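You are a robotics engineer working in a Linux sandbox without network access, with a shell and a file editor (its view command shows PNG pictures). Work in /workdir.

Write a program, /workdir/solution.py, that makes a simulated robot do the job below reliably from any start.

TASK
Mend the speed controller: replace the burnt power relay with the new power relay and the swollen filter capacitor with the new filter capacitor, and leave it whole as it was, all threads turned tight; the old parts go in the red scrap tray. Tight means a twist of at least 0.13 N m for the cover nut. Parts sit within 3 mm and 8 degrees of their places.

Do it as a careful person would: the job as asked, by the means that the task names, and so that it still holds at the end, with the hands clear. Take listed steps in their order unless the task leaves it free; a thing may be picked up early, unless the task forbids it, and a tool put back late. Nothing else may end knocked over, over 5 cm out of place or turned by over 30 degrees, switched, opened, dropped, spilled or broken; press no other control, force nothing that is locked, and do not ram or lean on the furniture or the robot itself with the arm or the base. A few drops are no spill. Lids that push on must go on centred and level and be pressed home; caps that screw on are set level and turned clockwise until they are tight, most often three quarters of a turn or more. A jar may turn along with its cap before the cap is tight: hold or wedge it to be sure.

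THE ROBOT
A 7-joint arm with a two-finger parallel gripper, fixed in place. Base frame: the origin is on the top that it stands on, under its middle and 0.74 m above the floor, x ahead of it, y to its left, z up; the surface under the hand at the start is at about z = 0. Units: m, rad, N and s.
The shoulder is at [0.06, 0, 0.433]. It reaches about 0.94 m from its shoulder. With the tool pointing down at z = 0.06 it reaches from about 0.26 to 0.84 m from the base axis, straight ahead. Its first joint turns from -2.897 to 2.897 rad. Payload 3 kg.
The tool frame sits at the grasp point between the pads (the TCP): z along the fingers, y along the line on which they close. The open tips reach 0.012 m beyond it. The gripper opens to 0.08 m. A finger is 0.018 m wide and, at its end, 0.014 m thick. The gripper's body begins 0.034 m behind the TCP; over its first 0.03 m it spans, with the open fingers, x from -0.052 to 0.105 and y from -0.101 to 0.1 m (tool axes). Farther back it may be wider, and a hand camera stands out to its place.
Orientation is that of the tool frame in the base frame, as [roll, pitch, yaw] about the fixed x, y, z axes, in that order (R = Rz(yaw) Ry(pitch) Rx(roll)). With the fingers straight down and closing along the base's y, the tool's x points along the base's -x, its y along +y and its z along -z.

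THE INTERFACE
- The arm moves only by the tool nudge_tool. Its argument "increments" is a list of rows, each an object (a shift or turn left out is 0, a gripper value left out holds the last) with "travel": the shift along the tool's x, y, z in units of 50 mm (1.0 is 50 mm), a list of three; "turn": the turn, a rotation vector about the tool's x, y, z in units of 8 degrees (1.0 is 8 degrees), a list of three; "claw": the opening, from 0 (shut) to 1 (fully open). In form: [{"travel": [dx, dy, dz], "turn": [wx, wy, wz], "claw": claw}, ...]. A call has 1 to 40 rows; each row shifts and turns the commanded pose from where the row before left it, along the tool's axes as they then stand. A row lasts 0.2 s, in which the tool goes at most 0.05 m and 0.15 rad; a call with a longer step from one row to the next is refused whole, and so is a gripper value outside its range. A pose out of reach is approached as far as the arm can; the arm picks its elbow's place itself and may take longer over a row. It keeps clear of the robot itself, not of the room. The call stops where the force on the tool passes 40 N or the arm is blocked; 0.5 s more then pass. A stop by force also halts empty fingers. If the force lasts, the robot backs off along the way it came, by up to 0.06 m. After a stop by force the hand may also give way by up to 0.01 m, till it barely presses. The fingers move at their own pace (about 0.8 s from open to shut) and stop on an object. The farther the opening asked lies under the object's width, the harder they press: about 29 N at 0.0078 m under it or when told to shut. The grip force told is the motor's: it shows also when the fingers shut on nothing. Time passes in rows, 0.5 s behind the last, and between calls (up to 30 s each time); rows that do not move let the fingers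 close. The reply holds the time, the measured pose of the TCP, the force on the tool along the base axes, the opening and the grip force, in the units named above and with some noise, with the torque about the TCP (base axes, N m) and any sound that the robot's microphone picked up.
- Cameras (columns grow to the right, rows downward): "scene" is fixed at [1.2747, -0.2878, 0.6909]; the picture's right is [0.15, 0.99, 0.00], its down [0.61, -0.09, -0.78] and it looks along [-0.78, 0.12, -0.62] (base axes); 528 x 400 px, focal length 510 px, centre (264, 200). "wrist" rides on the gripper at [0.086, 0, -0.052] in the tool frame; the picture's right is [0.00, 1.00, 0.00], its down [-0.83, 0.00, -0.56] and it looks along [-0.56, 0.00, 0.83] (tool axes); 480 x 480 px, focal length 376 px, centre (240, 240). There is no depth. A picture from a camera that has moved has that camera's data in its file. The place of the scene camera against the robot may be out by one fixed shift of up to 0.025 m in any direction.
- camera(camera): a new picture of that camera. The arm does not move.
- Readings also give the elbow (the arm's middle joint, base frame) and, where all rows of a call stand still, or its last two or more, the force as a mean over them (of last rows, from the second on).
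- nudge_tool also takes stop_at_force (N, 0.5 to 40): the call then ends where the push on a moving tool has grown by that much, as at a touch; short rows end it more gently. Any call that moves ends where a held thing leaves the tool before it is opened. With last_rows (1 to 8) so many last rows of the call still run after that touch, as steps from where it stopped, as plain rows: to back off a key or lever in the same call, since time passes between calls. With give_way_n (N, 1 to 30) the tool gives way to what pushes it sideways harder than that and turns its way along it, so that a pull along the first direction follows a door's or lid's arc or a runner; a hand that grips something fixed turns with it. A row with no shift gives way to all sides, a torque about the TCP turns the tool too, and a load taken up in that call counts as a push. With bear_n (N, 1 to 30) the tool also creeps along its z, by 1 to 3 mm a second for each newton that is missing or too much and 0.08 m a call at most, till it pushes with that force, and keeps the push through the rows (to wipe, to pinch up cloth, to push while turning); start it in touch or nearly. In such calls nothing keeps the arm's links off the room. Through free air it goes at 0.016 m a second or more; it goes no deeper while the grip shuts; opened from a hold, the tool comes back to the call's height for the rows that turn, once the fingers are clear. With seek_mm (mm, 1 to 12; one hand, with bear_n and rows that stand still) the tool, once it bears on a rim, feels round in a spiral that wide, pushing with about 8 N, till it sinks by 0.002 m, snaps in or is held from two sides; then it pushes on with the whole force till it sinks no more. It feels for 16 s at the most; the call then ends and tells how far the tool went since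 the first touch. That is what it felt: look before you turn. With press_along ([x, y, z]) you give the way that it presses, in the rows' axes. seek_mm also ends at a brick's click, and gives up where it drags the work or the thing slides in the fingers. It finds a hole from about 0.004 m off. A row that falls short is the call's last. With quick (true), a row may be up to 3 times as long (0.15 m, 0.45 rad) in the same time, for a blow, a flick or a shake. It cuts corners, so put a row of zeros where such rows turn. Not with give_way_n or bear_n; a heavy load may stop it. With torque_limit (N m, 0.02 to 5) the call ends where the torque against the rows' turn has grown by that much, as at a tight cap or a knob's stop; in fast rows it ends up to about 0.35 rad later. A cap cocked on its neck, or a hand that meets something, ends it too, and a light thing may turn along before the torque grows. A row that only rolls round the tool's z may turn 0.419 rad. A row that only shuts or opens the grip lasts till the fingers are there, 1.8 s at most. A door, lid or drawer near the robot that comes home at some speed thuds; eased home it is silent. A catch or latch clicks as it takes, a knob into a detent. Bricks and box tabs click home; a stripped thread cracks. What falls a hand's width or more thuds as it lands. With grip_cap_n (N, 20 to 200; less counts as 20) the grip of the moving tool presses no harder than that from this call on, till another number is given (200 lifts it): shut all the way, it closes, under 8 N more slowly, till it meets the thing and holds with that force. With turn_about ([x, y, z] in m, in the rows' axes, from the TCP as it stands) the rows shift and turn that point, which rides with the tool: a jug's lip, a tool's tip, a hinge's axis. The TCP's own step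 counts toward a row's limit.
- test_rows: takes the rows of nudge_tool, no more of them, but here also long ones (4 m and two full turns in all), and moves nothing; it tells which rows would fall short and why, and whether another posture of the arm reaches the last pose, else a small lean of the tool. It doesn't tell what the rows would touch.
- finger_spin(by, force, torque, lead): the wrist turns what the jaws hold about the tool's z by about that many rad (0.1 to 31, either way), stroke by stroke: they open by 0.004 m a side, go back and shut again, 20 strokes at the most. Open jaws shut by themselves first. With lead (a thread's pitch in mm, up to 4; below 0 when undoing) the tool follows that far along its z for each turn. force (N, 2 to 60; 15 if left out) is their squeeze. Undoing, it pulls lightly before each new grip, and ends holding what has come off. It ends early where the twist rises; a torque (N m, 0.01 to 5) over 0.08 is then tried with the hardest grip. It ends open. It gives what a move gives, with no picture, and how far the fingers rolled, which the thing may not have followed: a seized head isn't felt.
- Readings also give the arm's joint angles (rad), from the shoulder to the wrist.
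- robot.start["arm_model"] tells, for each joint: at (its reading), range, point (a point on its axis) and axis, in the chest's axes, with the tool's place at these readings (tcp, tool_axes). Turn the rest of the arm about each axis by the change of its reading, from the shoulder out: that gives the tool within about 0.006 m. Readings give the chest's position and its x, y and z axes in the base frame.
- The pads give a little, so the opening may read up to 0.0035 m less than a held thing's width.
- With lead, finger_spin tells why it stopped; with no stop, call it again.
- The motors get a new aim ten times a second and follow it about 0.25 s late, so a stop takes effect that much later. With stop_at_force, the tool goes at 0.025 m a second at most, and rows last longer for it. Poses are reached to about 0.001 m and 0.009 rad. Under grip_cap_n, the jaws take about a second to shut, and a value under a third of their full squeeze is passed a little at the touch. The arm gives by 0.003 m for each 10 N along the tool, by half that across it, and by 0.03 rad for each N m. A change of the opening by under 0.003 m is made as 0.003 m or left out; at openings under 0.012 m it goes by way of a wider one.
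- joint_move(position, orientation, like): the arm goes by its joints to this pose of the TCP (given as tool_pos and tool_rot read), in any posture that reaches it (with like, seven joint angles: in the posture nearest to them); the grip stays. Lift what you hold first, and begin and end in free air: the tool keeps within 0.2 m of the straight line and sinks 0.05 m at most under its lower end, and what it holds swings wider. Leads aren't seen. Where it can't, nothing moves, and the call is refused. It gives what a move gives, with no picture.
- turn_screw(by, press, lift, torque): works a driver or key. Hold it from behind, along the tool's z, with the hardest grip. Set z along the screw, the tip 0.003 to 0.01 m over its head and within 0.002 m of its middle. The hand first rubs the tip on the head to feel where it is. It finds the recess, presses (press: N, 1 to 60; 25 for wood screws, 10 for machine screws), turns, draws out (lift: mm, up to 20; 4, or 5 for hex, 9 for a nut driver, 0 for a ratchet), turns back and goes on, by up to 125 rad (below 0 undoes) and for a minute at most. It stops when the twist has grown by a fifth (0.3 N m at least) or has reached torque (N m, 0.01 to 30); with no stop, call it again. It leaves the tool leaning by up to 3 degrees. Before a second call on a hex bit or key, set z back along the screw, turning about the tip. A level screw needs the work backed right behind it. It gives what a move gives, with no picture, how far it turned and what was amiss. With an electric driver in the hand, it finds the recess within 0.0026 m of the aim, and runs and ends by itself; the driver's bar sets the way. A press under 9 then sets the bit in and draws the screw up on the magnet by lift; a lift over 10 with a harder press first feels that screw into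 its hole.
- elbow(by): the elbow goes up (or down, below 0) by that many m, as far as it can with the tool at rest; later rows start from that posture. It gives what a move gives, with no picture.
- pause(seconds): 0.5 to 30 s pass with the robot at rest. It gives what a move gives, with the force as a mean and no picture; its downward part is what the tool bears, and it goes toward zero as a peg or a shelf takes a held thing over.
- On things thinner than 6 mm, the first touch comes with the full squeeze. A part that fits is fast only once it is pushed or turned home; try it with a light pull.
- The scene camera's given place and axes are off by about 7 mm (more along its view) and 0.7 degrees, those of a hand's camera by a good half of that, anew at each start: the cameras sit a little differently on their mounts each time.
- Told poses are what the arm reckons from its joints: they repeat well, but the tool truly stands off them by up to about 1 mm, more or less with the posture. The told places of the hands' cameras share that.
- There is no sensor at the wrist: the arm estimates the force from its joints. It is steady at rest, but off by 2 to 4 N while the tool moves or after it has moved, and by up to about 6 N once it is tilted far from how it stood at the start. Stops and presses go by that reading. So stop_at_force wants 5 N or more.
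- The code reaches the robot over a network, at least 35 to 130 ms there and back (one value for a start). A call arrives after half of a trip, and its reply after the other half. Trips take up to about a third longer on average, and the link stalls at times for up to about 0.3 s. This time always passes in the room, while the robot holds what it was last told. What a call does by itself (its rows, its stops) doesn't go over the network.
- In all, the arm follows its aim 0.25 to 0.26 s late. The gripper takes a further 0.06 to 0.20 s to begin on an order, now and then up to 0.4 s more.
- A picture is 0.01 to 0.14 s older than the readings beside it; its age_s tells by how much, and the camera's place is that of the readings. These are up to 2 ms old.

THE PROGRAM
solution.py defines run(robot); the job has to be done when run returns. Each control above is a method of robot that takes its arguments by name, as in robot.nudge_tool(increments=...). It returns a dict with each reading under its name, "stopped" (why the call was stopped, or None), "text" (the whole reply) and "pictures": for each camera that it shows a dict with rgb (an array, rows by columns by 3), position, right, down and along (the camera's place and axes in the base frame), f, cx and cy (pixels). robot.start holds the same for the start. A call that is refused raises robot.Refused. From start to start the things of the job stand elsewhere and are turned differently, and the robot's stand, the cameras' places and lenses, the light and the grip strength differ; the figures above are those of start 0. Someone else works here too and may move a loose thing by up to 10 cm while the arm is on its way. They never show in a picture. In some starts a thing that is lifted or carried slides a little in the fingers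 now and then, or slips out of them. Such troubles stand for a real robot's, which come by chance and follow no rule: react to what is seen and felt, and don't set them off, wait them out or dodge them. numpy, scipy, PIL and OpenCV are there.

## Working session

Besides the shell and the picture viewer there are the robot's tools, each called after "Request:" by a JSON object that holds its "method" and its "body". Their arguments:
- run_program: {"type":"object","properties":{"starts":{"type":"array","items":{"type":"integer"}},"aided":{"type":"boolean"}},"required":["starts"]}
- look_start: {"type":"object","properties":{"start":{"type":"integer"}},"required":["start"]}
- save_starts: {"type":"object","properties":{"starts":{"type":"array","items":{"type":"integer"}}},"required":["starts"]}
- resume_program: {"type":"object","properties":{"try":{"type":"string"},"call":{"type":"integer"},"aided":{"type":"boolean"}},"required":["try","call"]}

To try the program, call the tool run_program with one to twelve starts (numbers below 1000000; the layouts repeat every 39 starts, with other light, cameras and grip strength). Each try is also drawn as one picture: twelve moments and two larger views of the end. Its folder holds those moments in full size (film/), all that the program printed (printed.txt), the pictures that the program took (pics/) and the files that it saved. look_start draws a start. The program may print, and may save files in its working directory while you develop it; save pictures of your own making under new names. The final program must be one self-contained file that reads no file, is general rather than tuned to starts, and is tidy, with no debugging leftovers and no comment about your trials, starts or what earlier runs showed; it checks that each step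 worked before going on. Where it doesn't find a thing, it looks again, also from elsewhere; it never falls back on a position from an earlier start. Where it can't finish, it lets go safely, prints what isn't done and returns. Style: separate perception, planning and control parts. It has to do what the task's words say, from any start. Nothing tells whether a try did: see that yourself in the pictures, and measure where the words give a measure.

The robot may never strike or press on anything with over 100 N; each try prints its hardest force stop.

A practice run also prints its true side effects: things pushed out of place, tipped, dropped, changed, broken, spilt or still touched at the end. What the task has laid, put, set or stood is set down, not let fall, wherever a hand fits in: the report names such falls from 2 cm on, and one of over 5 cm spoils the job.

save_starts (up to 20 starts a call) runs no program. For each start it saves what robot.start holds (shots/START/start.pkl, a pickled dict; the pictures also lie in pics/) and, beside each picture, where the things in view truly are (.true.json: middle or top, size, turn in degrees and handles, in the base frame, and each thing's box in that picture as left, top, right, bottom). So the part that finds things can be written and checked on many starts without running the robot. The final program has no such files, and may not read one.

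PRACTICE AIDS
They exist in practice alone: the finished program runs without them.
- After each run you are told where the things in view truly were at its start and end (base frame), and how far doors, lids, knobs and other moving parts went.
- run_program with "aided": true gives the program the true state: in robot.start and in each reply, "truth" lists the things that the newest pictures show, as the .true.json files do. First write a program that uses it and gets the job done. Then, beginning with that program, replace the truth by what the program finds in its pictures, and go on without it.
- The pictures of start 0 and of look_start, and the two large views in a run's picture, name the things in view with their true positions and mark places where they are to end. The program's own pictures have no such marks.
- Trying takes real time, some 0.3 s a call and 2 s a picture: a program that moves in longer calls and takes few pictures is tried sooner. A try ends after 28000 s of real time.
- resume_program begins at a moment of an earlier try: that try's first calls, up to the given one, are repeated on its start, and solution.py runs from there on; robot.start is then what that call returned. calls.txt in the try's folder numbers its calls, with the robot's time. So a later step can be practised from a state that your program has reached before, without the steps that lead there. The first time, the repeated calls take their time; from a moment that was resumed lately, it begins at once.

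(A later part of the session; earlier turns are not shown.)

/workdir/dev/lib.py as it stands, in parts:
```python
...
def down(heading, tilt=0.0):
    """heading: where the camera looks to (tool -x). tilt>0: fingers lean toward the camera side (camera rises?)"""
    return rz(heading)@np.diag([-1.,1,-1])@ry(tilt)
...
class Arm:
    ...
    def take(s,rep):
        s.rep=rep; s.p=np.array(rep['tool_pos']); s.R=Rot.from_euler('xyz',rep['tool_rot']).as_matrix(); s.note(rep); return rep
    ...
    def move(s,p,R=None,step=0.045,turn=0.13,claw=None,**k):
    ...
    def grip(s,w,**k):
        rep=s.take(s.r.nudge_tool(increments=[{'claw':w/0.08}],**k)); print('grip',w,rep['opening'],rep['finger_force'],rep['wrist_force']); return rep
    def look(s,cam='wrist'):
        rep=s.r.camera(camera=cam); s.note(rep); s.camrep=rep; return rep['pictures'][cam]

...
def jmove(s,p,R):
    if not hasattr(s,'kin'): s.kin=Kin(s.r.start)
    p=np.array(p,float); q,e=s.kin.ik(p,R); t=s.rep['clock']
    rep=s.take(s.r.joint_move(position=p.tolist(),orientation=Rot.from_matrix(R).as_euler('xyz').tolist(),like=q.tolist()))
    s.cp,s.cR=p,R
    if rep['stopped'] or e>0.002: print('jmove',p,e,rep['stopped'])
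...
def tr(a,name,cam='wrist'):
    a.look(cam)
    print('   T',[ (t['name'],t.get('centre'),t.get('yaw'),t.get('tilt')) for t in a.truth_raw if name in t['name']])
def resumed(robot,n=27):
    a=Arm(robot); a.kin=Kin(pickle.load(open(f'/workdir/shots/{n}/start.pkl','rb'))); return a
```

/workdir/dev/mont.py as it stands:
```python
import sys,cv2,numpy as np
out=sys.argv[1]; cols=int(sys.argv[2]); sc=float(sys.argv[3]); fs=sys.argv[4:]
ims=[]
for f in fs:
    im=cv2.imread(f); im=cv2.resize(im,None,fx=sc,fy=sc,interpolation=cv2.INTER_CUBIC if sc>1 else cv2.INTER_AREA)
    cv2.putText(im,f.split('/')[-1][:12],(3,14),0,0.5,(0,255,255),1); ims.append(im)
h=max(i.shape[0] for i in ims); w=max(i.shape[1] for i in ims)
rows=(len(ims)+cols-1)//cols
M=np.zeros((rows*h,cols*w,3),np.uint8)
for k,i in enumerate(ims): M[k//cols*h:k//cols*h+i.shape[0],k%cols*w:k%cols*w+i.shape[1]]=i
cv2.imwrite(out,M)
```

Request:
{"method": "resume_program", "body": {"try": "008_start27", "call": 64, "aided": true}}

```text
start 27: the program ran to its end; ended at 467 s after 54 calls; force stops 0; side effects: none; picture: runs/011_start27/film.png
truly, at the start (base frame, m): vented cover middle [0.61, 0.085, 0.055], turned 180.0 degrees; cover nut middle [0.674, 0.085, 0.083], turned -180.0 degrees; cover nut middle [0.546, 0.085, 0.083], turned -180.0 degrees; new power relay middle [0.734, 0.107, 0.018], turned 67.0 degrees; new filter capacitor middle [0.426, 0.166, 0.019], turned -108.0 degrees; red scrap tray top [0.42, 0.05, 0.012], turned 0.0 degrees; speed controller base middle [0.61, 0.085, 0.045], turned 180.0 degrees; repair jig middle [0.61, 0.095, 0.006], turned 180.0 degrees; scrap tray middle [0.42, 0.05, 0.019], turned 180.0 degrees
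truly, at the end (base frame, m): vented cover middle [0.235, 0.205, 0.035], turned -90.0 degrees; cover nut middle [0.45, 0.05, 0.019], turned -5.0 degrees; new power relay middle [0.52, 0.186, 0.022], turned 0.0 degrees; new filter capacitor middle [0.425, 0.168, 0.019], turned 126.0 degrees; burnt power relay middle [0.383, 0.023, 0.026], turned 91.0 degrees; swollen filter capacitor middle [0.426, 0.024, 0.029], turned 90.0 degrees; speed controller base middle [0.609, 0.085, 0.045], turned 180.0 degrees; repair jig middle [0.61, 0.095, 0.006], turned -180.0 degrees; scrap tray middle [0.42, 0.05, 0.019], turned 180.0 degrees; speed controller leaflet middle [0.595, -0.214, 0.133], turned 178.0 degrees
[-1.2  0.4  0.1] rot [-0.   -0.    0.52] F [1.2, 1.0, -0.7] o 0.0304 None 
grip 0.08 0.0802 0.1 [-0.9, 0.3, -1.2]
move [0.6105 0.1048 0.1499] err [0.2 0.1 0. ] rot [ 0.09 -0.11 -0.21] F [0.9, 0.0, -2.0] o 0.0802 None 
move [0.749 0.044 0.073] err [-0.1 -0.2 -0.2] rot [-0.09 -0.11  0.01] F [0.0, 0.1, -1.3] o 0.0802 None 
   T [('new power relay', [0.749, 0.044, 0.018], 64.0, 90)]
move [0.749 0.044 0.023] err [ 0.6 -0.4 -0.3] rot [-0.09 -0.    0.01] F [-0.6, 0.4, -0.7] o 0.0502 None 
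grip 0 0.0277 24.8 [-0.1, 0.4, -2.4]
move [0.749 0.044 0.143] err [-0.1 -0.3 -0.3] rot [-0.09 -0.11  0.13] F [0.5, -0.4, -2.4] o 0.0277 None 
move [0.52  0.185 0.027] err [ 0.8 -0.3  0. ] rot [-0.09 -0.    0.22] F [0.3, 1.2, -2.4] o 0.0277 None 
move [0.52  0.185 0.019] err [0.4 0.5 3.4] rot [-0.09 -0.    0.1 ] F [-0.2, 1.5, -2.4] o 0.0277 stopped in row 1: the force on the tool changed by as much as was asked; the commanded pose now lies on the row's line, as far along as the tool got {'stopped in row 1': "the force on the tool changed by as much as was asked; the commanded pose now lies on the row's line, as far along as the tool got"}
grip 0.05 0.0498 0.1 [-0.2, 1.6, -2.4]
move [0.52  0.185 0.063] err [-0.6 -0.7 -0.4] rot [0. 0. 0.] F [0.5, 0.6, -1.9] o 0.0498 None 
   T [('new power relay', [0.52, 0.185, 0.018], 180.0, 90)]
move [0.52  0.185 0.073] err [-0.3 -0.8  0.2] rot [ 0.11  0.21 -0.16] F [0.3, -1.1, -2.5] o 0.0498 None 
move [0.52  0.185 0.024] err [-0.6  0.1 -0.2] rot [-0.    0.09 -0.16] F [0.4, -0.5, -3.2] o 0.0498 None 
grip 0 0.0277 25.0 [1.7, -0.4, -2.3]
move [0.52  0.185 0.143] err [-0.3 -0.9 -0.4] rot [ 0.11  0.09 -0.16] F [-1.1, -1.0, -2.4] o 0.0277 None 
move [0.52  0.19  0.036] err [0.6 0.5 0. ] rot [ 0.09 -0.11 -0.13] F [1.2, -2.3, -1.6] o 0.0277 None 
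move [0.52 0.19 0.02] err [-0.1  0.3  2.4] rot [ 0.05  0.18 -0.06] F [1.0, -1.6, -1.3] o 0.0277 stopped in row 1: the force on the tool changed by as much as was asked; the commanded pose now lies on the row's line, as far along as the tool got {'stopped in row 1': "the force on the tool changed by as much as was asked; the commanded pose now lies on the row's line, as far along as the tool got"}
   T [('new power relay', [0.52, 0.185, 0.023], 0.0, 5)]
grip 0.05 0.0498 0.0 [1.1, -1.5, -2.4]
move [0.52   0.1902 0.1224] err [-0.4 -0.3  0.1] rot [ 0.09 -0.17 -0.07] F [0.3, -2.0, -2.7] o 0.0498 None 
   T [('new power relay', [0.52, 0.186, 0.022], 0.0, 0)]
   T [('new power relay', [0.52, 0.186, 0.022], 0.0, 0)]
```

```bash
cd /workdir; d=$(ls -d runs/* | tail -1); head -22 $d/printed.txt | cut -c1-200;  python3 dev/mont.py tmp/m.png 4 1 $(ls $d/pics/*.png | tail -n 12)
```

```text
move [0.6099 0.1047 0.1556] err [-0.8  0.1 -0.6] rot [0. 0. 0.] F [0.1, 0.9, -2.4] o 0.0798 None 
move [0.6334 0.105  0.085 ] err [ 0.2 -0.1 -0.2] rot [-0.09  0.11  0.03] F [1.2, -0.1, -1.7] o 0.0357 None 
move [0.6334 0.105  0.055 ] err [ 1.  -0.3  0.6] rot [-0.09  0.11  0.03] F [1.2, -0.5, -0.7] o 0.0357 None 
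grip 0 0.0194 24.7 [2.1, 1.0, -1.5]
move [0.6334 0.105  0.135 ] err [ 0.3  0.  -0.9] rot [-0.09  0.17  0.03] F [1.0, 0.4, -2.8] o 0.0194 None 
move [0.39  0.022 0.041] err [-0.6  0.6 -0.5] rot [ 0.09 -0.11 -0.18] F [0.6, -0.1, -2.9] o 0.0194 None 
move [0.39  0.022 0.031] err [0.2 0.2 4.4] rot [ 0.09 -0.11 -0.18] F [-0.6, 0.3, -2.1] o 0.0194 stopped in row 1: the force on the tool changed by as much as was asked; the commanded pose now lies on 
grip 0.03 0.0304 0.1 [-0.6, 0.4, -2.2]
move [0.39  0.022 0.136] err [-0.6 -0.3 -0.6] rot [-0.13 -0.   -0.06] F [-0.2, 1.3, -1.8] o 0.0304 None 
move [0.5834 0.105  0.086 ] err [0.9 0.3 0.4] rot [-0.03  0.29  0.15] F [0.6, -1.1, -1.8] o 0.0365 None 
move [0.5834 0.105  0.056 ] err [0.6 0.  0.2] rot [-0.03  0.29  0.15] F [-0.1, -0.5, -0.1] o 0.0365 None 
grip 0 0.0213 25.1 [2.3, 1.0, 0.3]
move [0.5834 0.105  0.136 ] err [-0.5  0.  -0.1] rot [-0.02  0.23  0.09] F [1.9, 0.0, -2.3] o 0.0213 None {'heard': 'pop'}
move [0.425 0.024 0.042] err [ 0.6 -0.4 -0.6] rot [-0.02  0.   -0.3 ] F [-0.4, -0.1, -1.4] o 0.0213 None 
move [0.425 0.024 0.032] err [ 1.3 -0.3  4. ] rot [-0.09  0.   -0.3 ] F [0.2, -0.5, -1.2] o 0.0213 stopped in row 1: the force on the tool changed by as much as was asked; the commanded pose now lies 
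grip 0.03 0.0304 0.1 [-0.2, -0.5, -2.1]
move [0.425 0.024 0.137] err [-1.2  0.4  0.1] rot [-0.   -0.    0.52] F [1.2, 1.0, -0.7] o 0.0304 None 
grip 0.08 0.0802 0.1 [-0.9, 0.3, -1.2]
move [0.6105 0.1048 0.1499] err [0.2 0.1 0. ] rot [ 0.09 -0.11 -0.21] F [0.9, 0.0, -2.0] o 0.0802 None 
move [0.749 0.044 0.073] err [-0.1 -0.2 -0.2] rot [-0.09 -0.11  0.01] F [0.0, 0.1, -1.3] o 0.0802 None 
   T [('new power relay', [0.749, 0.044, 0.018], 64.0, 90)]
move [0.749 0.044 0.023] err [ 0.6 -0.4 -0.3] rot [-0.09 -0.    0.01] F [-0.6, 0.4, -0.7] o 0.0502 None 
```

View /workdir/tmp/m.png

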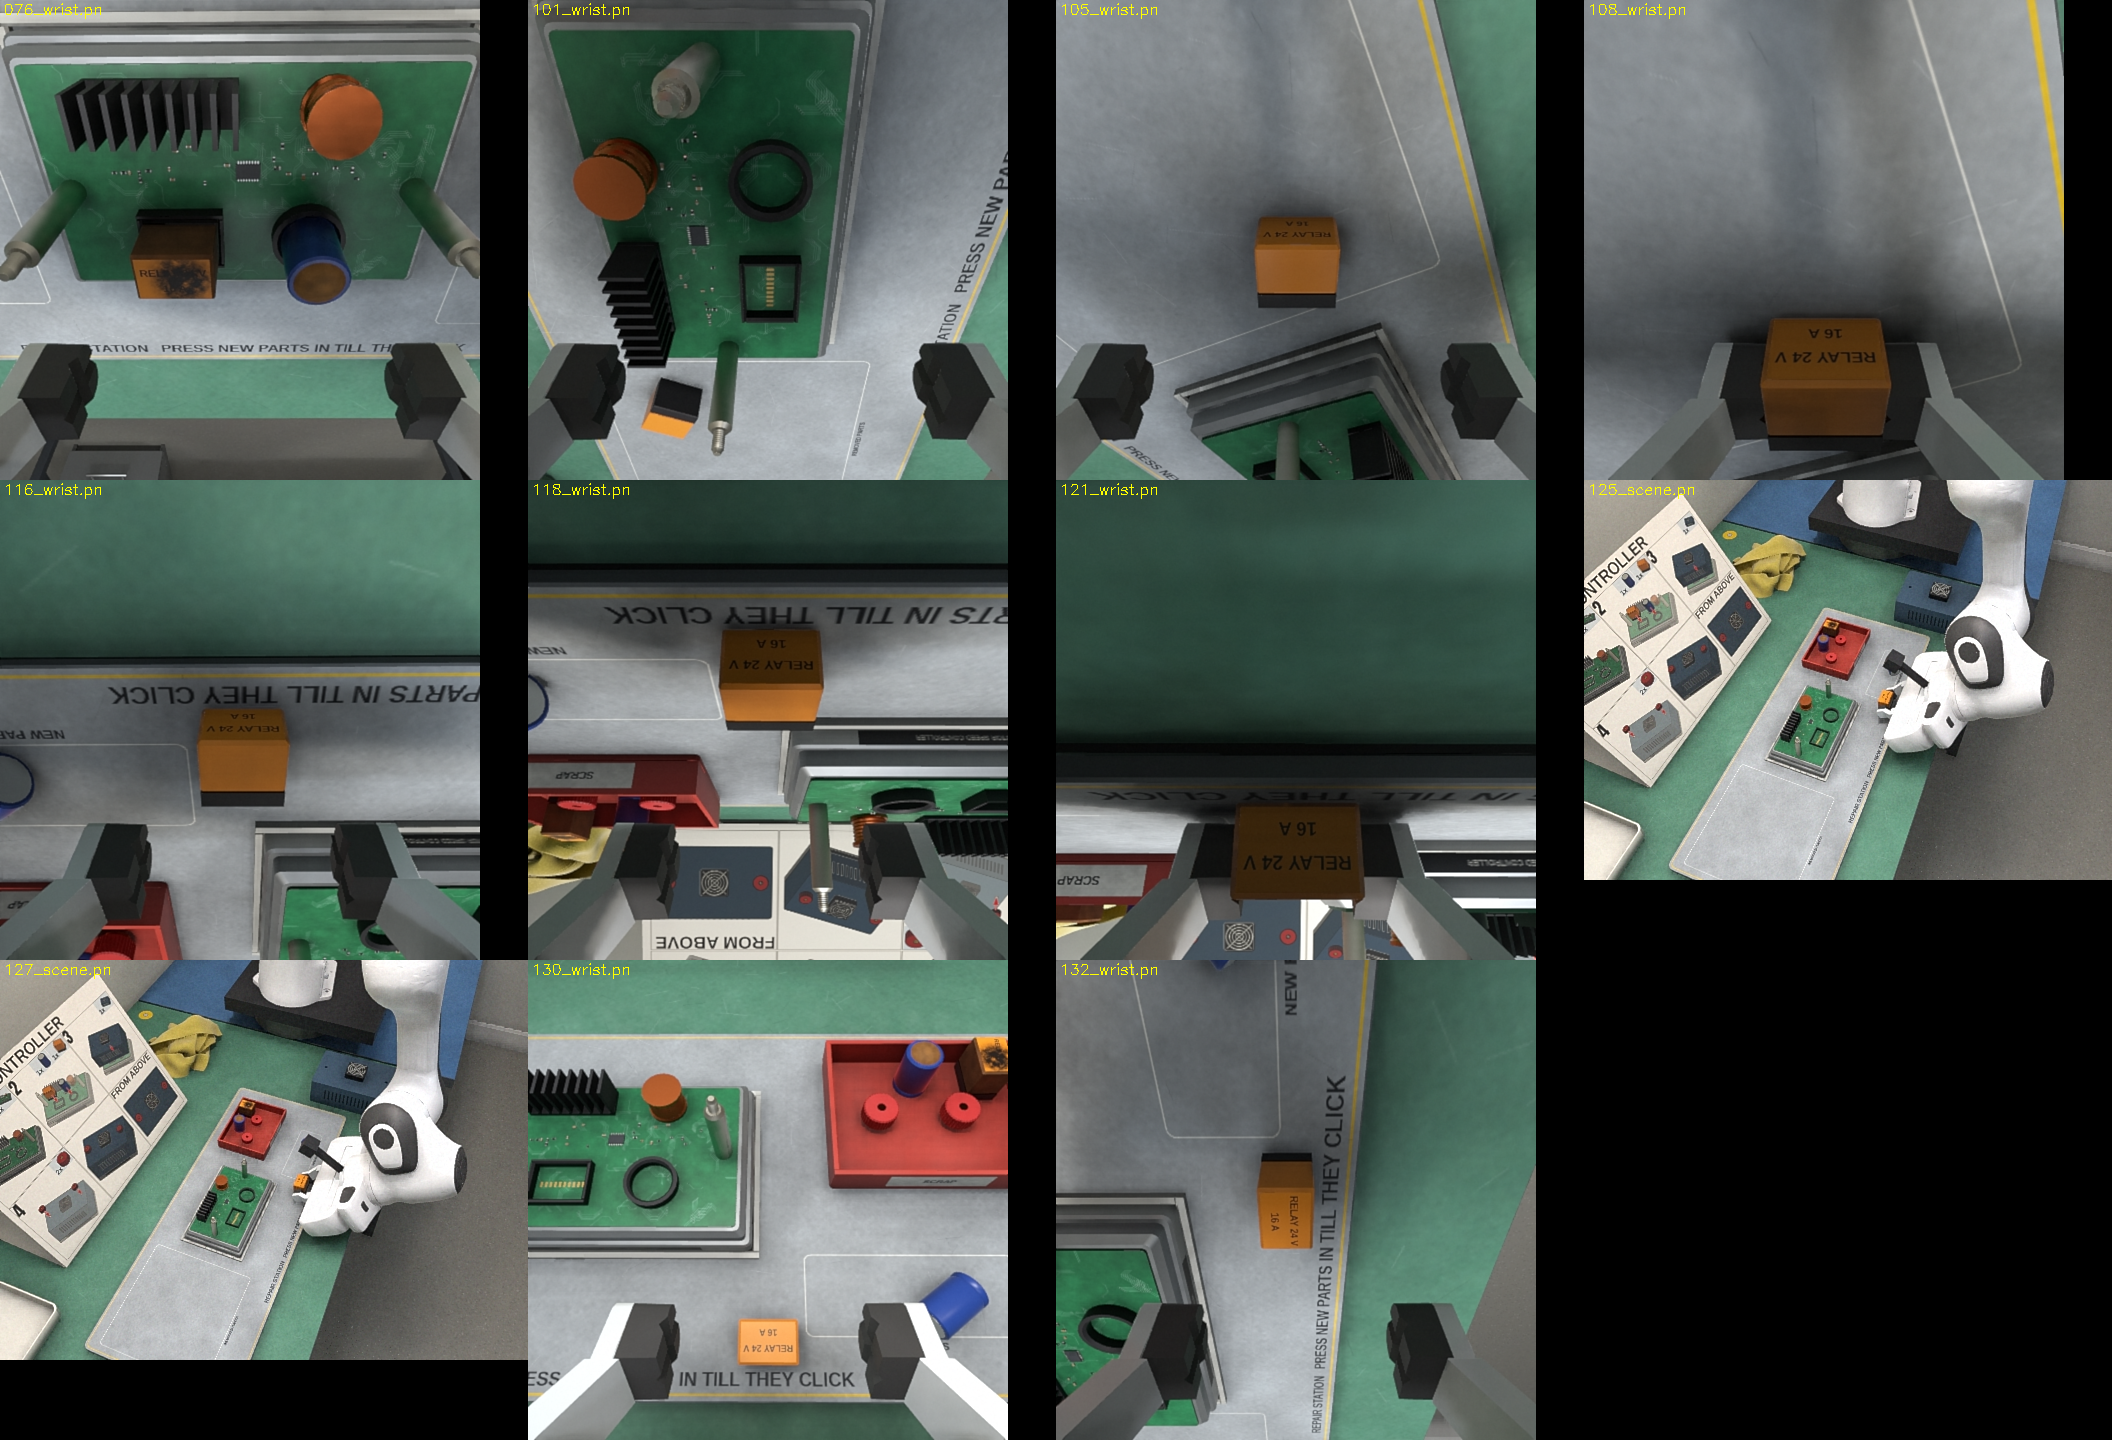

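```bash
cd /workdir; tail -1 runs/011_start27/calls.txt; cat > solution.py <<'E'
import sys; sys.path.insert(0,'/workdir/dev')
from lib import *
import lib
up=np.array([0,0,1.]); D=np.radians
def quiet(f,*a,**k):
    import io,contextlib
    with contextlib.redirect_stdout(io.StringIO()): return f(*a,**k)
def run(robot):
    a=resumed(robot)
    w=np.array([0.52,0.1858,0.031]); quiet(a.move,w+0.03*up,down(0),claw=0.04); quiet(a.move,w); quiet(a.move,w); a.grip(0); a.look(); a.move(w+0.1*up)
    s=np.array([0.6334,0.105,0.055])
    quiet(a.move,s+0.07*up); quiet(a.move,s+0.03*up); tr(a,'new p')
    for off in ([0.001,0,0],[0.002,0,0],[0.003,0,0],[0,0.001,0],[0,0.002,0],[0,0.003,0]):
        quiet(a.move,s+off+0.015*up); quiet(a.move,s+off+0.015*up);r=quiet(a.move,s+off-0.003*up,stop_at_force=5); print(off,np.round((a.p-s)*1000,1),r['wrist_force'],r.get('heard')); tr(a,'base'); quiet(a.move,a.p+0.012*up)
    quiet(a.move,s+0.015*up); 
    for i in range(7): 
        r=quiet(a.move,s-0.002*i*up); print(-2*i,np.round((a.p-s)*1000,1),r['wrist_force'],r.get('heard'))
    tr(a,'new p')
    for i in range(6): 
        r=quiet(a.move,s+(0.002*i-0.002)*up); print(2*i-2,np.round((a.p-s)*1000,1),r['wrist_force'],r.get('heard'))
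    tr(a,'new p')
E
```

```text
118 466.9 s camera
```

Request:
{"method": "resume_program", "body": {"try": "011_start27", "call": 118, "aided": true}}

```text
start 27: the program ran to its end; ended at 503 s after 55 calls; force stops 0; side effects: none; picture: runs/012_start27/film.png
truly, at the start (base frame, m): vented cover middle [0.61, 0.085, 0.055], turned 180.0 degrees; cover nut middle [0.674, 0.085, 0.083], turned -180.0 degrees; cover nut middle [0.546, 0.085, 0.083], turned -180.0 degrees; new power relay middle [0.734, 0.107, 0.018], turned 67.0 degrees; new filter capacitor middle [0.426, 0.166, 0.019], turned -108.0 degrees; red scrap tray top [0.42, 0.05, 0.012], turned 0.0 degrees; speed controller base middle [0.61, 0.085, 0.045], turned 180.0 degrees; repair jig middle [0.61, 0.095, 0.006], turned 180.0 degrees; scrap tray middle [0.42, 0.05, 0.019], turned 180.0 degrees
truly, at the end (base frame, m): vented cover middle [0.235, 0.205, 0.035], turned -90.0 degrees; new power relay middle [0.516, 0.275, 0.014], turned -148.0 degrees; new filter capacitor middle [0.425, 0.168, 0.019], turned 126.0 degrees; speed controller base middle [0.61, 0.085, 0.045], turned 180.0 degrees; repair jig middle [0.61, 0.095, 0.006], turned -180.0 degrees; scrap tray middle [0.42, 0.05, 0.019], turned 180.0 degrees; speed controller leaflet middle [0.595, -0.214, 0.133], turned 178.0 degrees
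grip 0 0.0 19.7 [-0.6, -0.4, -2.9]
move [0.52   0.1858 0.131 ] err [-0.3 -0.3  0.6] rot [ 0.38 -0.   -0.09] F [0.9, -0.2, -2.4] o 0.0 None 
   T [('new power relay', [0.516, 0.275, 0.014], -148.0, 0)]
[0.001, 0, 0] [ 0.1 -0.3 -3.9] [0.5, -0.8, -2.1] None
   T [('speed controller base', [0.609, 0.085, 0.045], 180.0, 0)]
[0.002, 0, 0] [ 1.4 -0.1 -3. ] [-0.3, -0.2, -2.4] None
   T [('speed controller base', [0.609, 0.085, 0.045], 180.0, 0)]
[0.003, 0, 0] [ 2.4 -0.8 -2.7] [0.3, -0.2, -0.6] None
   T [('speed controller base', [0.609, 0.085, 0.045], 180.0, 0)]
[0, 0.001, 0] [-0.8  0.7 -2.8] [0.7, 0.1, -1.2] None
   T [('speed controller base', [0.609, 0.085, 0.045], 180.0, 0)]
[0, 0.002, 0] [-0.5  1.9 -3.1] [0.8, 0.7, -0.7] None
   T [('speed controller base', [0.609, 0.085, 0.045], 180.0, 0)]
[0, 0.003, 0] [-0.6  2.5 -2.8] [-0.3, 0.3, -1.5] None
   T [('speed controller base', [0.609, 0.085, 0.045], 180.0, 0)]
0 [-0.9  0.   0. ] [0.3, 0.3, -0.9] None
-2 [-0.8 -0.1 -1.7] [0.7, 0.2, -1.3] None
-4 [-0.7 -0.1 -4. ] [1.7, -1.1, -1.2] None
-6 [-0.5  0.  -4.5] [0.9, -1.2, 1.9] None
-8 [-0.7 -0.1 -4.6] [-1.4, -1.9, 6.3] None
-10 [-0.7 -0.1 -4.6] [-3.6, -2.4, 10.7] None
-12 [-0.6 -0.1 -4.6] [-6.1, -2.8, 16.0] None
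   T [('new power relay', [0.516, 0.275, 0.014], -148.0, 0)]
-2 [-0.7  0.1 -2.2] [2.3, -0.8, -1.5] None
0 [-0.7  0.  -0.4] [0.4, -0.2, -1.3] None
2 [-0.7 -0.2  1.6] [0.5, -0.5, -1.5] None
4 [-0.8 -0.1  4.1] [0.3, 0.0, -1.8] None
6 [-0.9 -0.1  6. ] [0.0, 0.2, -1.8] None
8 [-0.9 -0.1  8.2] [0.0, 0.3, -1.5] None
   T [('new power relay', [0.516, 0.275, 0.014], -148.0, 0)]
```

```bash
cd /workdir; ls runs/012_start27/film runs/012_start27/pics | tr '\n' ' '; sed -n 115,126p runs/012_start27/calls.txt
```

```text
runs/012_start27/film: 00_395s.png 01_395s.png 02_418s.png 03_418s.png 04_445s.png 05_445s.png 06_469s.png 07_469s.png 08_494s.png 09_494s.png 10_503s.png 11_503s.png  runs/012_start27/pics: 133_wrist.json 133_wrist.png 138_wrist.json 138_wrist.png 143_wrist.json 143_wrist.png 147_wrist.json 147_wrist.png 152_wrist.json 152_wrist.png 157_wrist.json 157_wrist.png 162_wrist.json 162_wrist.png 167_wrist.json 167_wrist.png 172_wrist.json 172_wrist.png 183_wrist.json 183_wrist.png 190_wrist.json 190_wrist.png 115 461.6 s nudge_tool
116 461.6 s camera
117 464.0 s joint_move
118 464.1 s camera
119 465.3 s nudge_tool
120 466.1 s nudge_tool
121 466.8 s nudge_tool
122 468.0 s nudge_tool
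123 468.0 s camera
124 469.3 s nudge_tool
125 470.6 s nudge_tool
126 471.5 s nudge_tool
```

View /workdir/runs/012_start27/film.png

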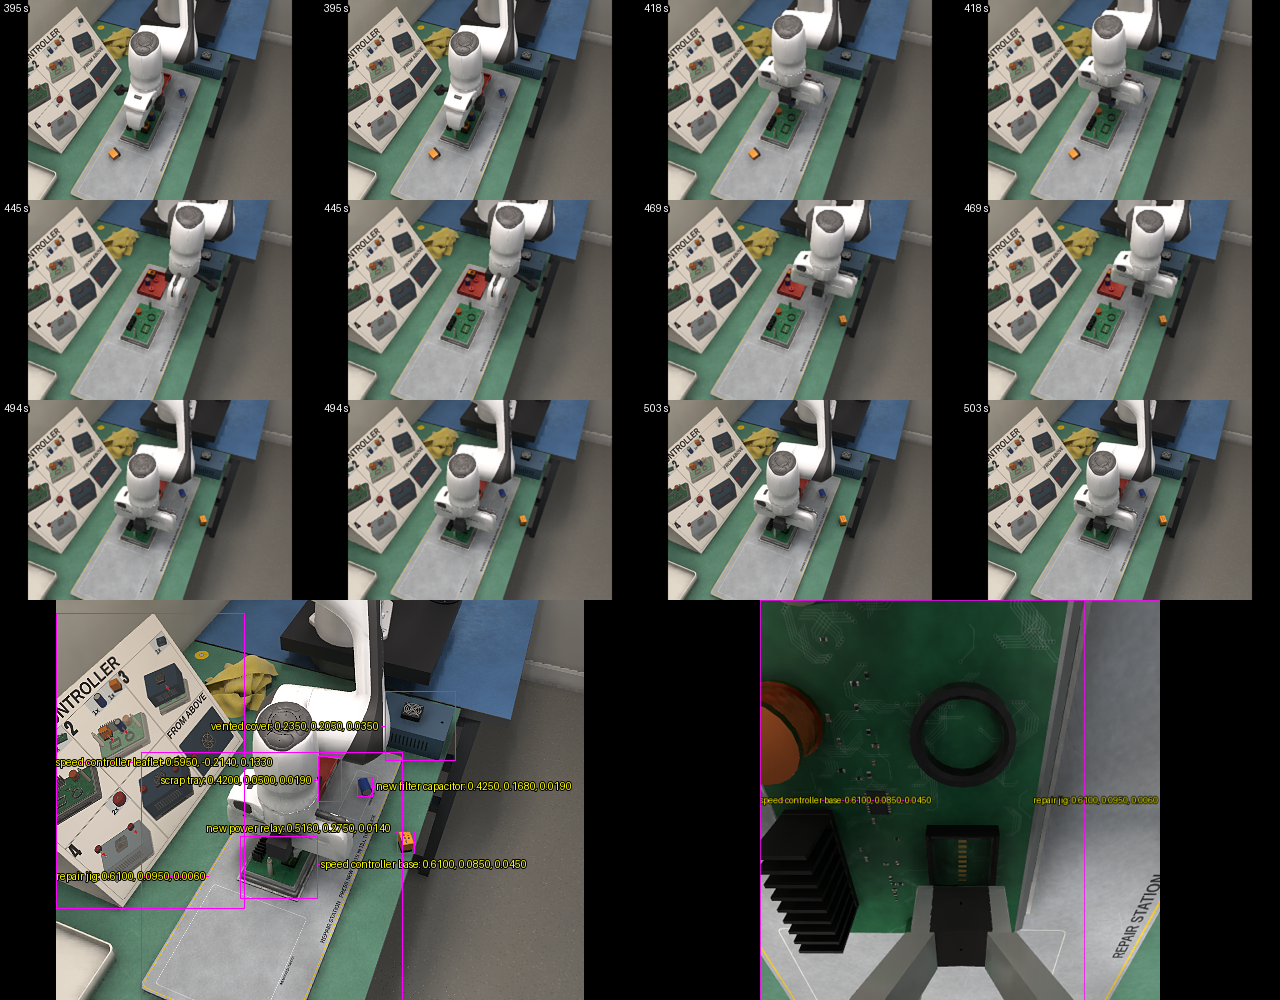

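```bash
cd /workdir; python3 - <<'E'
s=open('solution.py').read()
old=s[s.index("    w=np.array([0.52,0.1858"):s.index("    s=np.array")]
new='''    a.grip(0.04); a.move(a.p+0.08*up)
    w=np.array([0.516,0.275,0.023]); R=down(D(-148+180)); a.jmove(w+0.1*up,R); quiet(a.move,w+0.03*up); tr(a,'new p'); quiet(a.move,w); quiet(a.move,w); a.grip(0); tr(a,'new p'); a.move(w+0.1*up); a.move(a.cp,down(0))
'''
open('solution.py','w').write(s.replace(old,new).replace("a.jmove(w+0.1*up,R)","R=down(D(-148)); a.jmove(w+0.1*up,R)").replace("a.move(a.cp,down(0))","a.jmove(a.cp,down(0))"))
E
```

```text
(no output)
```

Request:
{"method": "resume_program", "body": {"try": "012_start27", "call": 123, "aided": true}}

```text
start 27: the program ran to its end; ended at 522 s after 60 calls; force stops 0; side effects: mend relay is still touched; picture: runs/013_start27/film.png
truly, at the start (base frame, m): vented cover middle [0.61, 0.085, 0.055], turned 180.0 degrees; cover nut middle [0.674, 0.085, 0.083], turned -180.0 degrees; cover nut middle [0.546, 0.085, 0.083], turned -180.0 degrees; new power relay middle [0.734, 0.107, 0.018], turned 67.0 degrees; new filter capacitor middle [0.426, 0.166, 0.019], turned -108.0 degrees; red scrap tray top [0.42, 0.05, 0.012], turned 0.0 degrees; speed controller base middle [0.61, 0.085, 0.045], turned 180.0 degrees; repair jig middle [0.61, 0.095, 0.006], turned 180.0 degrees; scrap tray middle [0.42, 0.05, 0.019], turned 180.0 degrees
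truly, at the end (base frame, m): vented cover middle [0.235, 0.205, 0.035], turned -90.0 degrees; new power relay middle [0.632, 0.105, 0.054], turned 0.0 degrees; new filter capacitor middle [0.425, 0.168, 0.019], turned 126.0 degrees; speed controller base middle [0.609, 0.085, 0.051], turned -180.0 degrees; repair jig middle [0.61, 0.095, 0.006], turned -180.0 degrees; scrap tray middle [0.42, 0.05, 0.019], turned 180.0 degrees; speed controller leaflet middle [0.595, -0.214, 0.133], turned 178.0 degrees
grip 0.04 0.0399 0.1 [-0.6, -0.4, -2.6]
move [0.5194 0.1854 0.111 ] err [ 0.1 -0.1 -0.2] rot [ 0.   -0.11  0.  ] F [0.9, 0.8, -1.9] o 0.0399 None 
   T [('new power relay', [0.516, 0.275, 0.014], -148.0, 0)]
grip 0 0.0194 25.5 [0.8, 1.1, -2.2]
   T [('new power relay', [0.516, 0.275, 0.014], -148.0, 0)]
move [0.516 0.275 0.123] err [-0.5  0.  -0.8] rot [ 0.09 -0.11  0.09] F [0.6, 0.4, -1.9] o 0.0194 None 
   T [('new power relay', [0.633, 0.105, 0.076], 0.0, 0)]
[0.001, 0, 0] [1.  0.3 4.7] [0.4, 1.0, -1.9] None
   T [('speed controller base', [0.609, 0.085, 0.045], 180.0, 0)]
[0.002, 0, 0] [ 2.5 -0.3  5.8] [0.0, 0.2, -0.4] None
   T [('speed controller base', [0.609, 0.085, 0.045], 180.0, 0)]
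[0.003, 0, 0] [3.4 0.1 6. ] [1.4, -1.2, -0.5] None
   T [('speed controller base', [0.609, 0.085, 0.045], 180.0, 0)]
[0, 0.001, 0] [0.  0.7 0.4] [4.6, -0.2, -9.2] snap
   T [('speed controller base', [0.609, 0.085, 0.045], -180.0, 0)]
[0, 0.002, 0] [3.5 0.7 4.3] [-3.4, -1.1, -6.2] None
   T [('speed controller base', [0.613, 0.085, 0.048], -179.0, 2)]
[0, 0.003, 0] [1.5 2.8 7.4] [3.2, -0.5, -11.2] None
   T [('speed controller base', [0.612, 0.087, 0.05], -178.0, 3)]
0 [-0.9  0.6  5.5] [1.6, 1.1, -7.1] None
-2 [-0.7  0.4  4.8] [2.3, 1.3, -3.8] None
-4 [0.3 0.4 2.5] [4.5, -0.7, -5.7] None
-6 [0.3 0.4 2.5] [2.9, -0.7, -1.4] None
-8 [0.3 0.5 2.5] [0.7, -1.1, 3.3] None
-10 [0.3 0.5 2.5] [-2.0, -1.5, 8.5] None
-12 [0.3 0.5 2.4] [-4.4, -1.9, 13.2] None
   T [('new power relay', [0.634, 0.105, 0.046], 0.0, 0)]
-2 [0.  0.4 2.7] [6.7, 0.1, -10.9] None
0 [-0.4 -0.1  4. ] [7.4, -0.2, -12.4] None
2 [-0.9  0.3  5.5] [5.6, -0.1, -13.1] None
4 [-1.5 -0.1  6.4] [3.8, 0.9, -13.9] None
6 [-2.  -0.1  7.8] [0.8, 0.5, -14.2] None
8 [-1.2  0.1 11.1] [0.1, 0.9, -14.0] None
   T [('new power relay', [0.632, 0.105, 0.054], 0.0, 4)]
```

```bash
cd /workdir; cat >> dev/lib.py <<'E'
up=np.array([0,0,1.]); D=np.radians
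def quiet(f,*a,**k):
    import io,contextlib
    with contextlib.redirect_stdout(io.StringIO()): return f(*a,**k)
def brief(r): return {k:v for k,v in r.items() if k not in ('text','tool_rot','finger_force','joint angles','elbow',"joints allow a turn about the tool's z of",'chest position','chest axes','truth','pictures') and not k.startswith('stopped in')}
E
cat > solution.py <<'E'
import sys; sys.path.insert(0,'/workdir/dev')
from lib import *
def run(robot):
    a=resumed(robot)
    quiet(a.move,a.p+0.1*up,claw=0.06)
    d=np.array([0.235,0.205,0.0695]); R=down(np.pi/2)
    a.jmove(d+0.12*up,R); quiet(a.move,d+0.03*up); tr(a,'vented'); quiet(a.move,d); quiet(a.move,d); a.grip(0); a.look(); quiet(a.move,d+0.12*up)
    s=np.array([0.6094,0.085,0.0895]); R=down(0)
    a.jmove(s+0.1*up,R); tr(a,'vented')
    for off in ([0,0,0],[0.001,0,0],[0.002,0,0],[0.003,0,0],[0,0.001,0],[0,0.002,0],[0,0.003,0]):
        quiet(a.move,s+off+0.015*up); quiet(a.move,s+off+0.015*up);r=quiet(a.move,s+off-0.003*up,stop_at_force=6); print(off,np.round((a.p-s)*1000,1),r['wrist_force'],r.get('heard'),[(t['centre'],t['yaw'],t['tilt']) for t in r['truth'] if 'base' in t['name']]); 
        if off==[0,0,0] and r.get('heard'): break
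        quiet(a.move,a.p+0.012*up)
    quiet(a.move,s+0.015*up); quiet(a.move,s-0.003*up,stop_at_force=6); a.look(); a.grip(0.06); quiet(a.move,s+0.07*up); tr(a,'vented');tr(a,'base')
    n=np.array([0.45,0.05,0.0255]); R=down(-np.pi/2)
    a.jmove(n+0.13*up,R); quiet(a.move,n+0.03*up,claw=0.03); tr(a,'nut'); quiet(a.move,n); quiet(a.move,n); a.grip(0); a.look(); quiet(a.move,n+0.13*up)
    s=np.array([0.5454,0.085,0.0895]); R=down(np.pi/2)
    a.jmove(s+0.07*up,R);quiet(a.move,s+0.025*up); tr(a,'nut')
    for off in ([0.001,0,0],[0.002,0,0],[0.003,0,0],[0,0.002,0],[0,0,0]):
        quiet(a.move,s+off+0.015*up); quiet(a.move,s+off+0.015*up);r=quiet(a.move,s+off-0.003*up,stop_at_force=5); print(off,np.round((a.p-s)*1000,1),r['wrist_force'],r.get('heard'))
        if off!=[0,0,0]: quiet(a.move,a.p+0.012*up)
    tr(a,'nut')
    for i in range(5):
        r=a.take(robot.finger_spin(by=31,lead=0.8,force=20,torque=0.2)); print(brief(r)); tr(a,'nut')
        if r['stopped']: break
E
```

```text
(no output)
```

Request:
{"method": "resume_program", "body": {"try": "011_start27", "call": 118, "aided": true}}

```text
start 27: the program ran to its end; ended at 543 s after 79 calls; force stops 6, the hardest at 40 N; side effects: mend nut0 is still touched; picture: runs/014_start27/film.png
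truly, at the start (base frame, m): vented cover middle [0.61, 0.085, 0.055], turned 180.0 degrees; cover nut middle [0.674, 0.085, 0.083], turned -180.0 degrees; cover nut middle [0.546, 0.085, 0.083], turned -180.0 degrees; new power relay middle [0.734, 0.107, 0.018], turned 67.0 degrees; new filter capacitor middle [0.426, 0.166, 0.019], turned -108.0 degrees; red scrap tray top [0.42, 0.05, 0.012], turned 0.0 degrees; speed controller base middle [0.61, 0.085, 0.045], turned 180.0 degrees; repair jig middle [0.61, 0.095, 0.006], turned 180.0 degrees; scrap tray middle [0.42, 0.05, 0.019], turned 180.0 degrees
truly, at the end (base frame, m): vented cover middle [0.609, 0.085, 0.055], turned 180.0 degrees; cover nut middle [0.545, 0.085, 0.088], turned 166.0 degrees; new power relay middle [0.516, 0.275, 0.014], turned -148.0 degrees; new filter capacitor middle [0.425, 0.168, 0.019], turned 126.0 degrees; speed controller base middle [0.609, 0.085, 0.045], turned 180.0 degrees; repair jig middle [0.61, 0.095, 0.006], turned -180.0 degrees; scrap tray middle [0.425, 0.05, 0.019], turned 180.0 degrees; speed controller leaflet middle [0.595, -0.214, 0.133], turned 178.0 degrees; yellow bench cloth middle [0.245, -0.188, 0.024], its own corners [[0.273, -0.252, 0.002], [0.185, -0.257, 0.021], [0.171, -0.129, 0.014], [0.356, -0.253, 0.001]], 17% lying open
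jmove [0.235  0.205  0.1895] 0.12717303536593677 None
   T [('vented cover', [0.235, 0.205, 0.035], -90.0, 0)]
grip 0 0.0399 25.5 [1.4, 0.7, -1.5]
   T [('vented cover', [0.609, 0.086, 0.154], -180.0, 0)]
[0, 0, 0] [ 0.  -0.2  1.2] [1.9, 1.5, -1.9] None [([0.609, 0.085, 0.045], 180.0, 0)]
[0.001, 0, 0] [1.2 0.2 1.2] [-0.2, -0.3, -2.6] None [([0.609, 0.085, 0.045], -180.0, 0)]
[0.002, 0, 0] [1.3 0.4 1.1] [0.4, -0.2, -2.2] None [([0.609, 0.085, 0.045], -180.0, 0)]
[0.003, 0, 0] [ 2.8 -0.4  9.3] [0.7, -0.1, -4.1] None [([0.609, 0.085, 0.045], -180.0, 0)]
[0, 0.001, 0] [0.5 1.  0.7] [1.1, -0.4, -5.2] None [([0.609, 0.085, 0.045], -180.0, 0)]
[0, 0.002, 0] [0.1 1.2 1.1] [0.1, -0.7, -3.3] None [([0.609, 0.085, 0.045], -180.0, 0)]
[0, 0.003, 0] [0.4 3.2 9.3] [0.6, -1.2, -3.2] None [([0.609, 0.085, 0.045], -180.0, 0)]
grip 0.06 0.06 0.0 [-0.4, 0.1, -1.5]
   T [('vented cover', [0.609, 0.085, 0.055], -180.0, 0)]
   T [('speed controller base', [0.609, 0.085, 0.045], -180.0, 0)]
   T [('cover nut', [0.45, 0.05, 0.019], -5.0, 0), ('cover nut', [0.4, 0.05, 0.019], -22.0, 0)]
grip 0 0.0205 25.1 [3.1, 0.2, 20.5]
   T [('cover nut', [0.545, 0.085, 0.088], 164.0, 0)]
[0.001, 0, 0] [ 1.7  0.3 17.2] [1.7, 0.6, -1.7] None
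[0.002, 0, 0] [ 1.9  0.2 17.1] [1.3, -1.7, -1.1] None
[0.003, 0, 0] [ 2.9 -0.3 17.1] [-0.1, 0.1, -2.2] None
[0, 0.002, 0] [ 0.9  1.9 17.2] [0.4, 0.8, -2.5] None
[0, 0, 0] [-0.1  0.6 17.1] [0.7, -0.3, -2.3] None
   T [('cover nut', [0.545, 0.085, 0.088], 166.0, 0)]
{'stopped': 'the jaws are shut, and hold nothing', 'clock': 542.7, 'tool_pos': [0.5454, 0.0856, 0.1066], 'wrist_force': [0.7, -0.2, -2.0], 'mean force': [0.64, -0.24, -2.09], 'ft_torque': [0.04, 0.0, -0.02], 'opening': 0.0, 'stops so far': '6, the hardest at 40 N', 'fingers rolled': 0.0, 'strokes': 0}
   T [('cover nut', [0.545, 0.085, 0.088], 166.0, 0)]
```

```bash
cd /workdir; d=$(ls -d runs/* | tail -1); head -14 $d/printed.txt | cut -c1-200
```

```text
jmove [0.235  0.205  0.1895] 0.12717303536593677 None
   T [('vented cover', [0.235, 0.205, 0.035], -90.0, 0)]
grip 0 0.0399 25.5 [1.4, 0.7, -1.5]
   T [('vented cover', [0.609, 0.086, 0.154], -180.0, 0)]
[0, 0, 0] [ 0.  -0.2  1.2] [1.9, 1.5, -1.9] None [([0.609, 0.085, 0.045], 180.0, 0)]
[0.001, 0, 0] [1.2 0.2 1.2] [-0.2, -0.3, -2.6] None [([0.609, 0.085, 0.045], -180.0, 0)]
[0.002, 0, 0] [1.3 0.4 1.1] [0.4, -0.2, -2.2] None [([0.609, 0.085, 0.045], -180.0, 0)]
[0.003, 0, 0] [ 2.8 -0.4  9.3] [0.7, -0.1, -4.1] None [([0.609, 0.085, 0.045], -180.0, 0)]
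[0, 0.001, 0] [0.5 1.  0.7] [1.1, -0.4, -5.2] None [([0.609, 0.085, 0.045], -180.0, 0)]
[0, 0.002, 0] [0.1 1.2 1.1] [0.1, -0.7, -3.3] None [([0.609, 0.085, 0.045], -180.0, 0)]
[0, 0.003, 0] [0.4 3.2 9.3] [0.6, -1.2, -3.2] None [([0.609, 0.085, 0.045], -180.0, 0)]
grip 0.06 0.06 0.0 [-0.4, 0.1, -1.5]
   T [('vented cover', [0.609, 0.085, 0.055], -180.0, 0)]
   T [('speed controller base', [0.609, 0.085, 0.045], -180.0, 0)]
```

```bash
cd /workdir; d=$(ls -d runs/* | tail -1); python3 dev/mont.py tmp/m.png 4 0.8 $(ls $d/pics/*wrist.png | tail -n 12)
```

```text
(no output)
```

View /workdir/tmp/m.png

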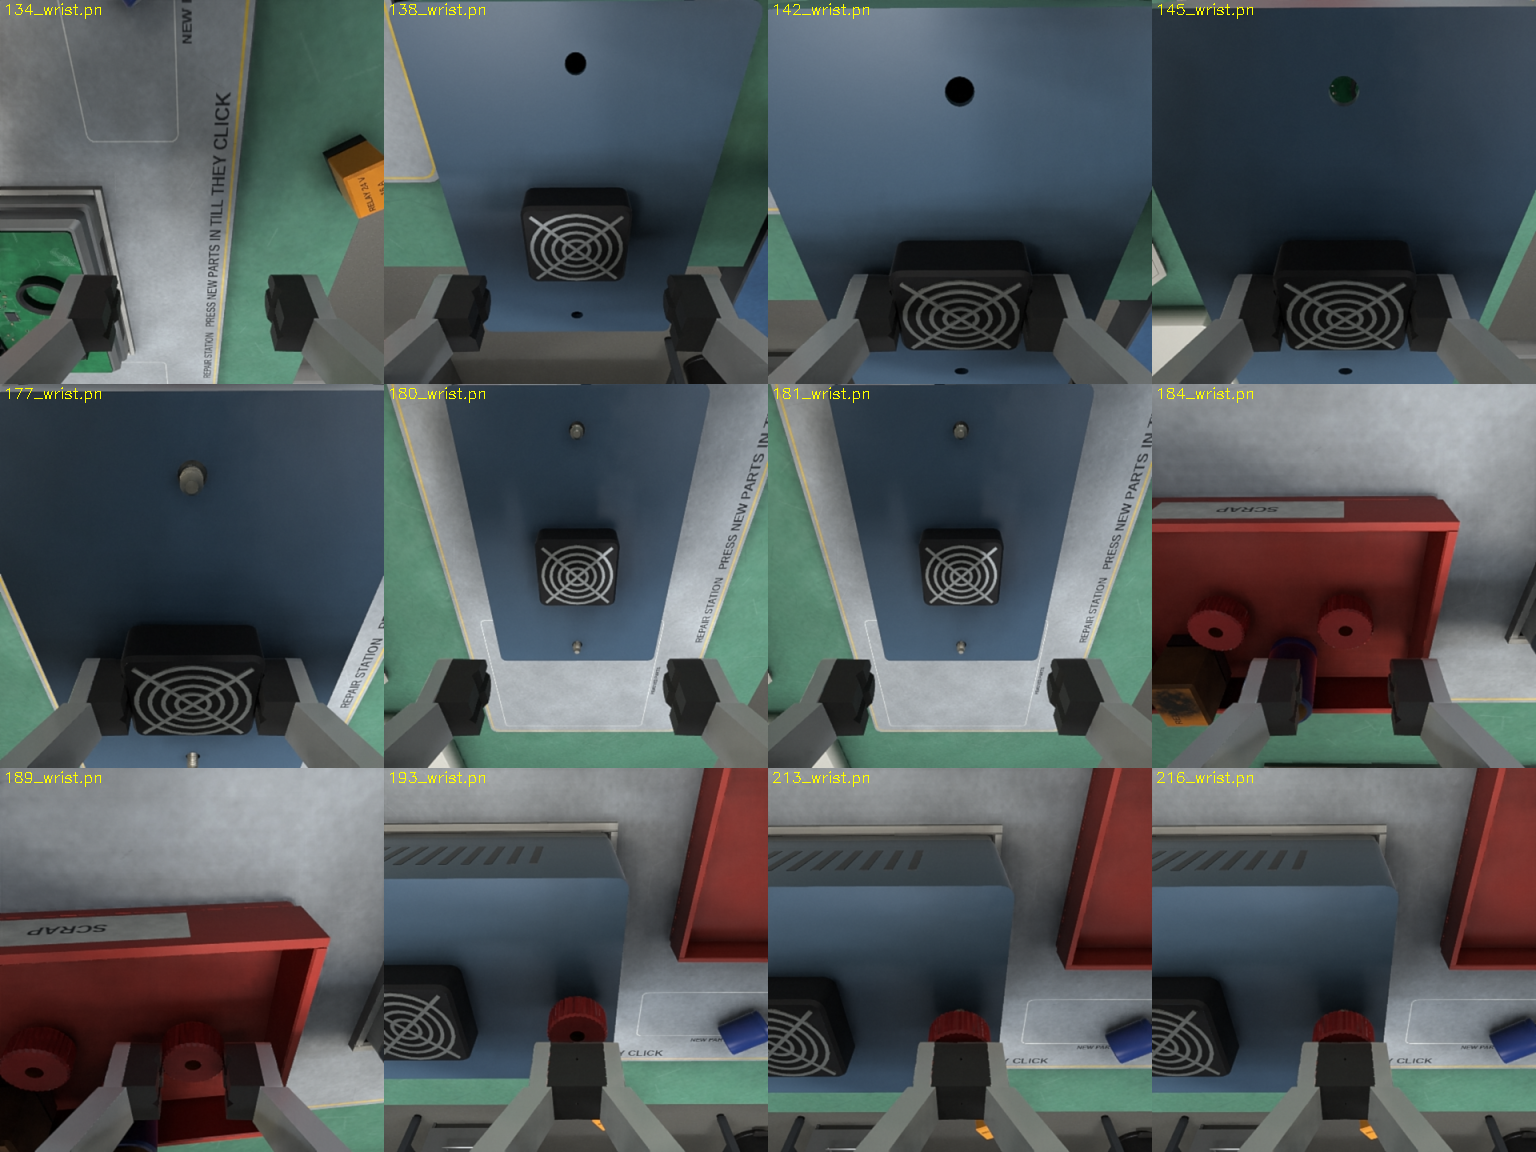

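```bash
cd /workdir; tail -1 runs/014_start27/calls.txt; cat > solution.py <<'E'
import sys; sys.path.insert(0,'/workdir/dev')
from lib import *
def run(robot):
    a=resumed(robot)
    quiet(a.move,a.p+0.05*up,claw=0.04)
    s=np.array([0.5454,0.085,0.095]); R=down(np.pi/2)
    a.jmove(s+0.05*up,R); quiet(a.move,s); quiet(a.move,s); a.grip(0); tr(a,'nut'); quiet(a.move,s+0.02*up); tr(a,'nut')
    for off in ([0.001,0,0],[0.002,0,0],[0.003,0,0],[0,0.002,0],[0,0,0]):
        quiet(a.move,s+off+0.006*up); quiet(a.move,s+off+0.006*up);r=quiet(a.move,s+off-0.008*up,stop_at_force=5); print(off,np.round((a.p-s)*1000,1),r['wrist_force'],r.get('heard'))
        if off!=[0,0,0]: quiet(a.move,a.p+0.006*up)
    tr(a,'nut')
    for i in range(5):
        r=a.take(robot.finger_spin(by=31,lead=0.8,force=20,torque=0.2)); print(brief(r)); tr(a,'nut')
        if r['stopped']: break
    print(r['text'])
    for tq in (0.2,0.3):
        r=a.take(robot.finger_spin(by=3,lead=0.8,force=20,torque=tq)); print(brief(r)); tr(a,'nut')
E
```

```text
197 542.8 s camera
```

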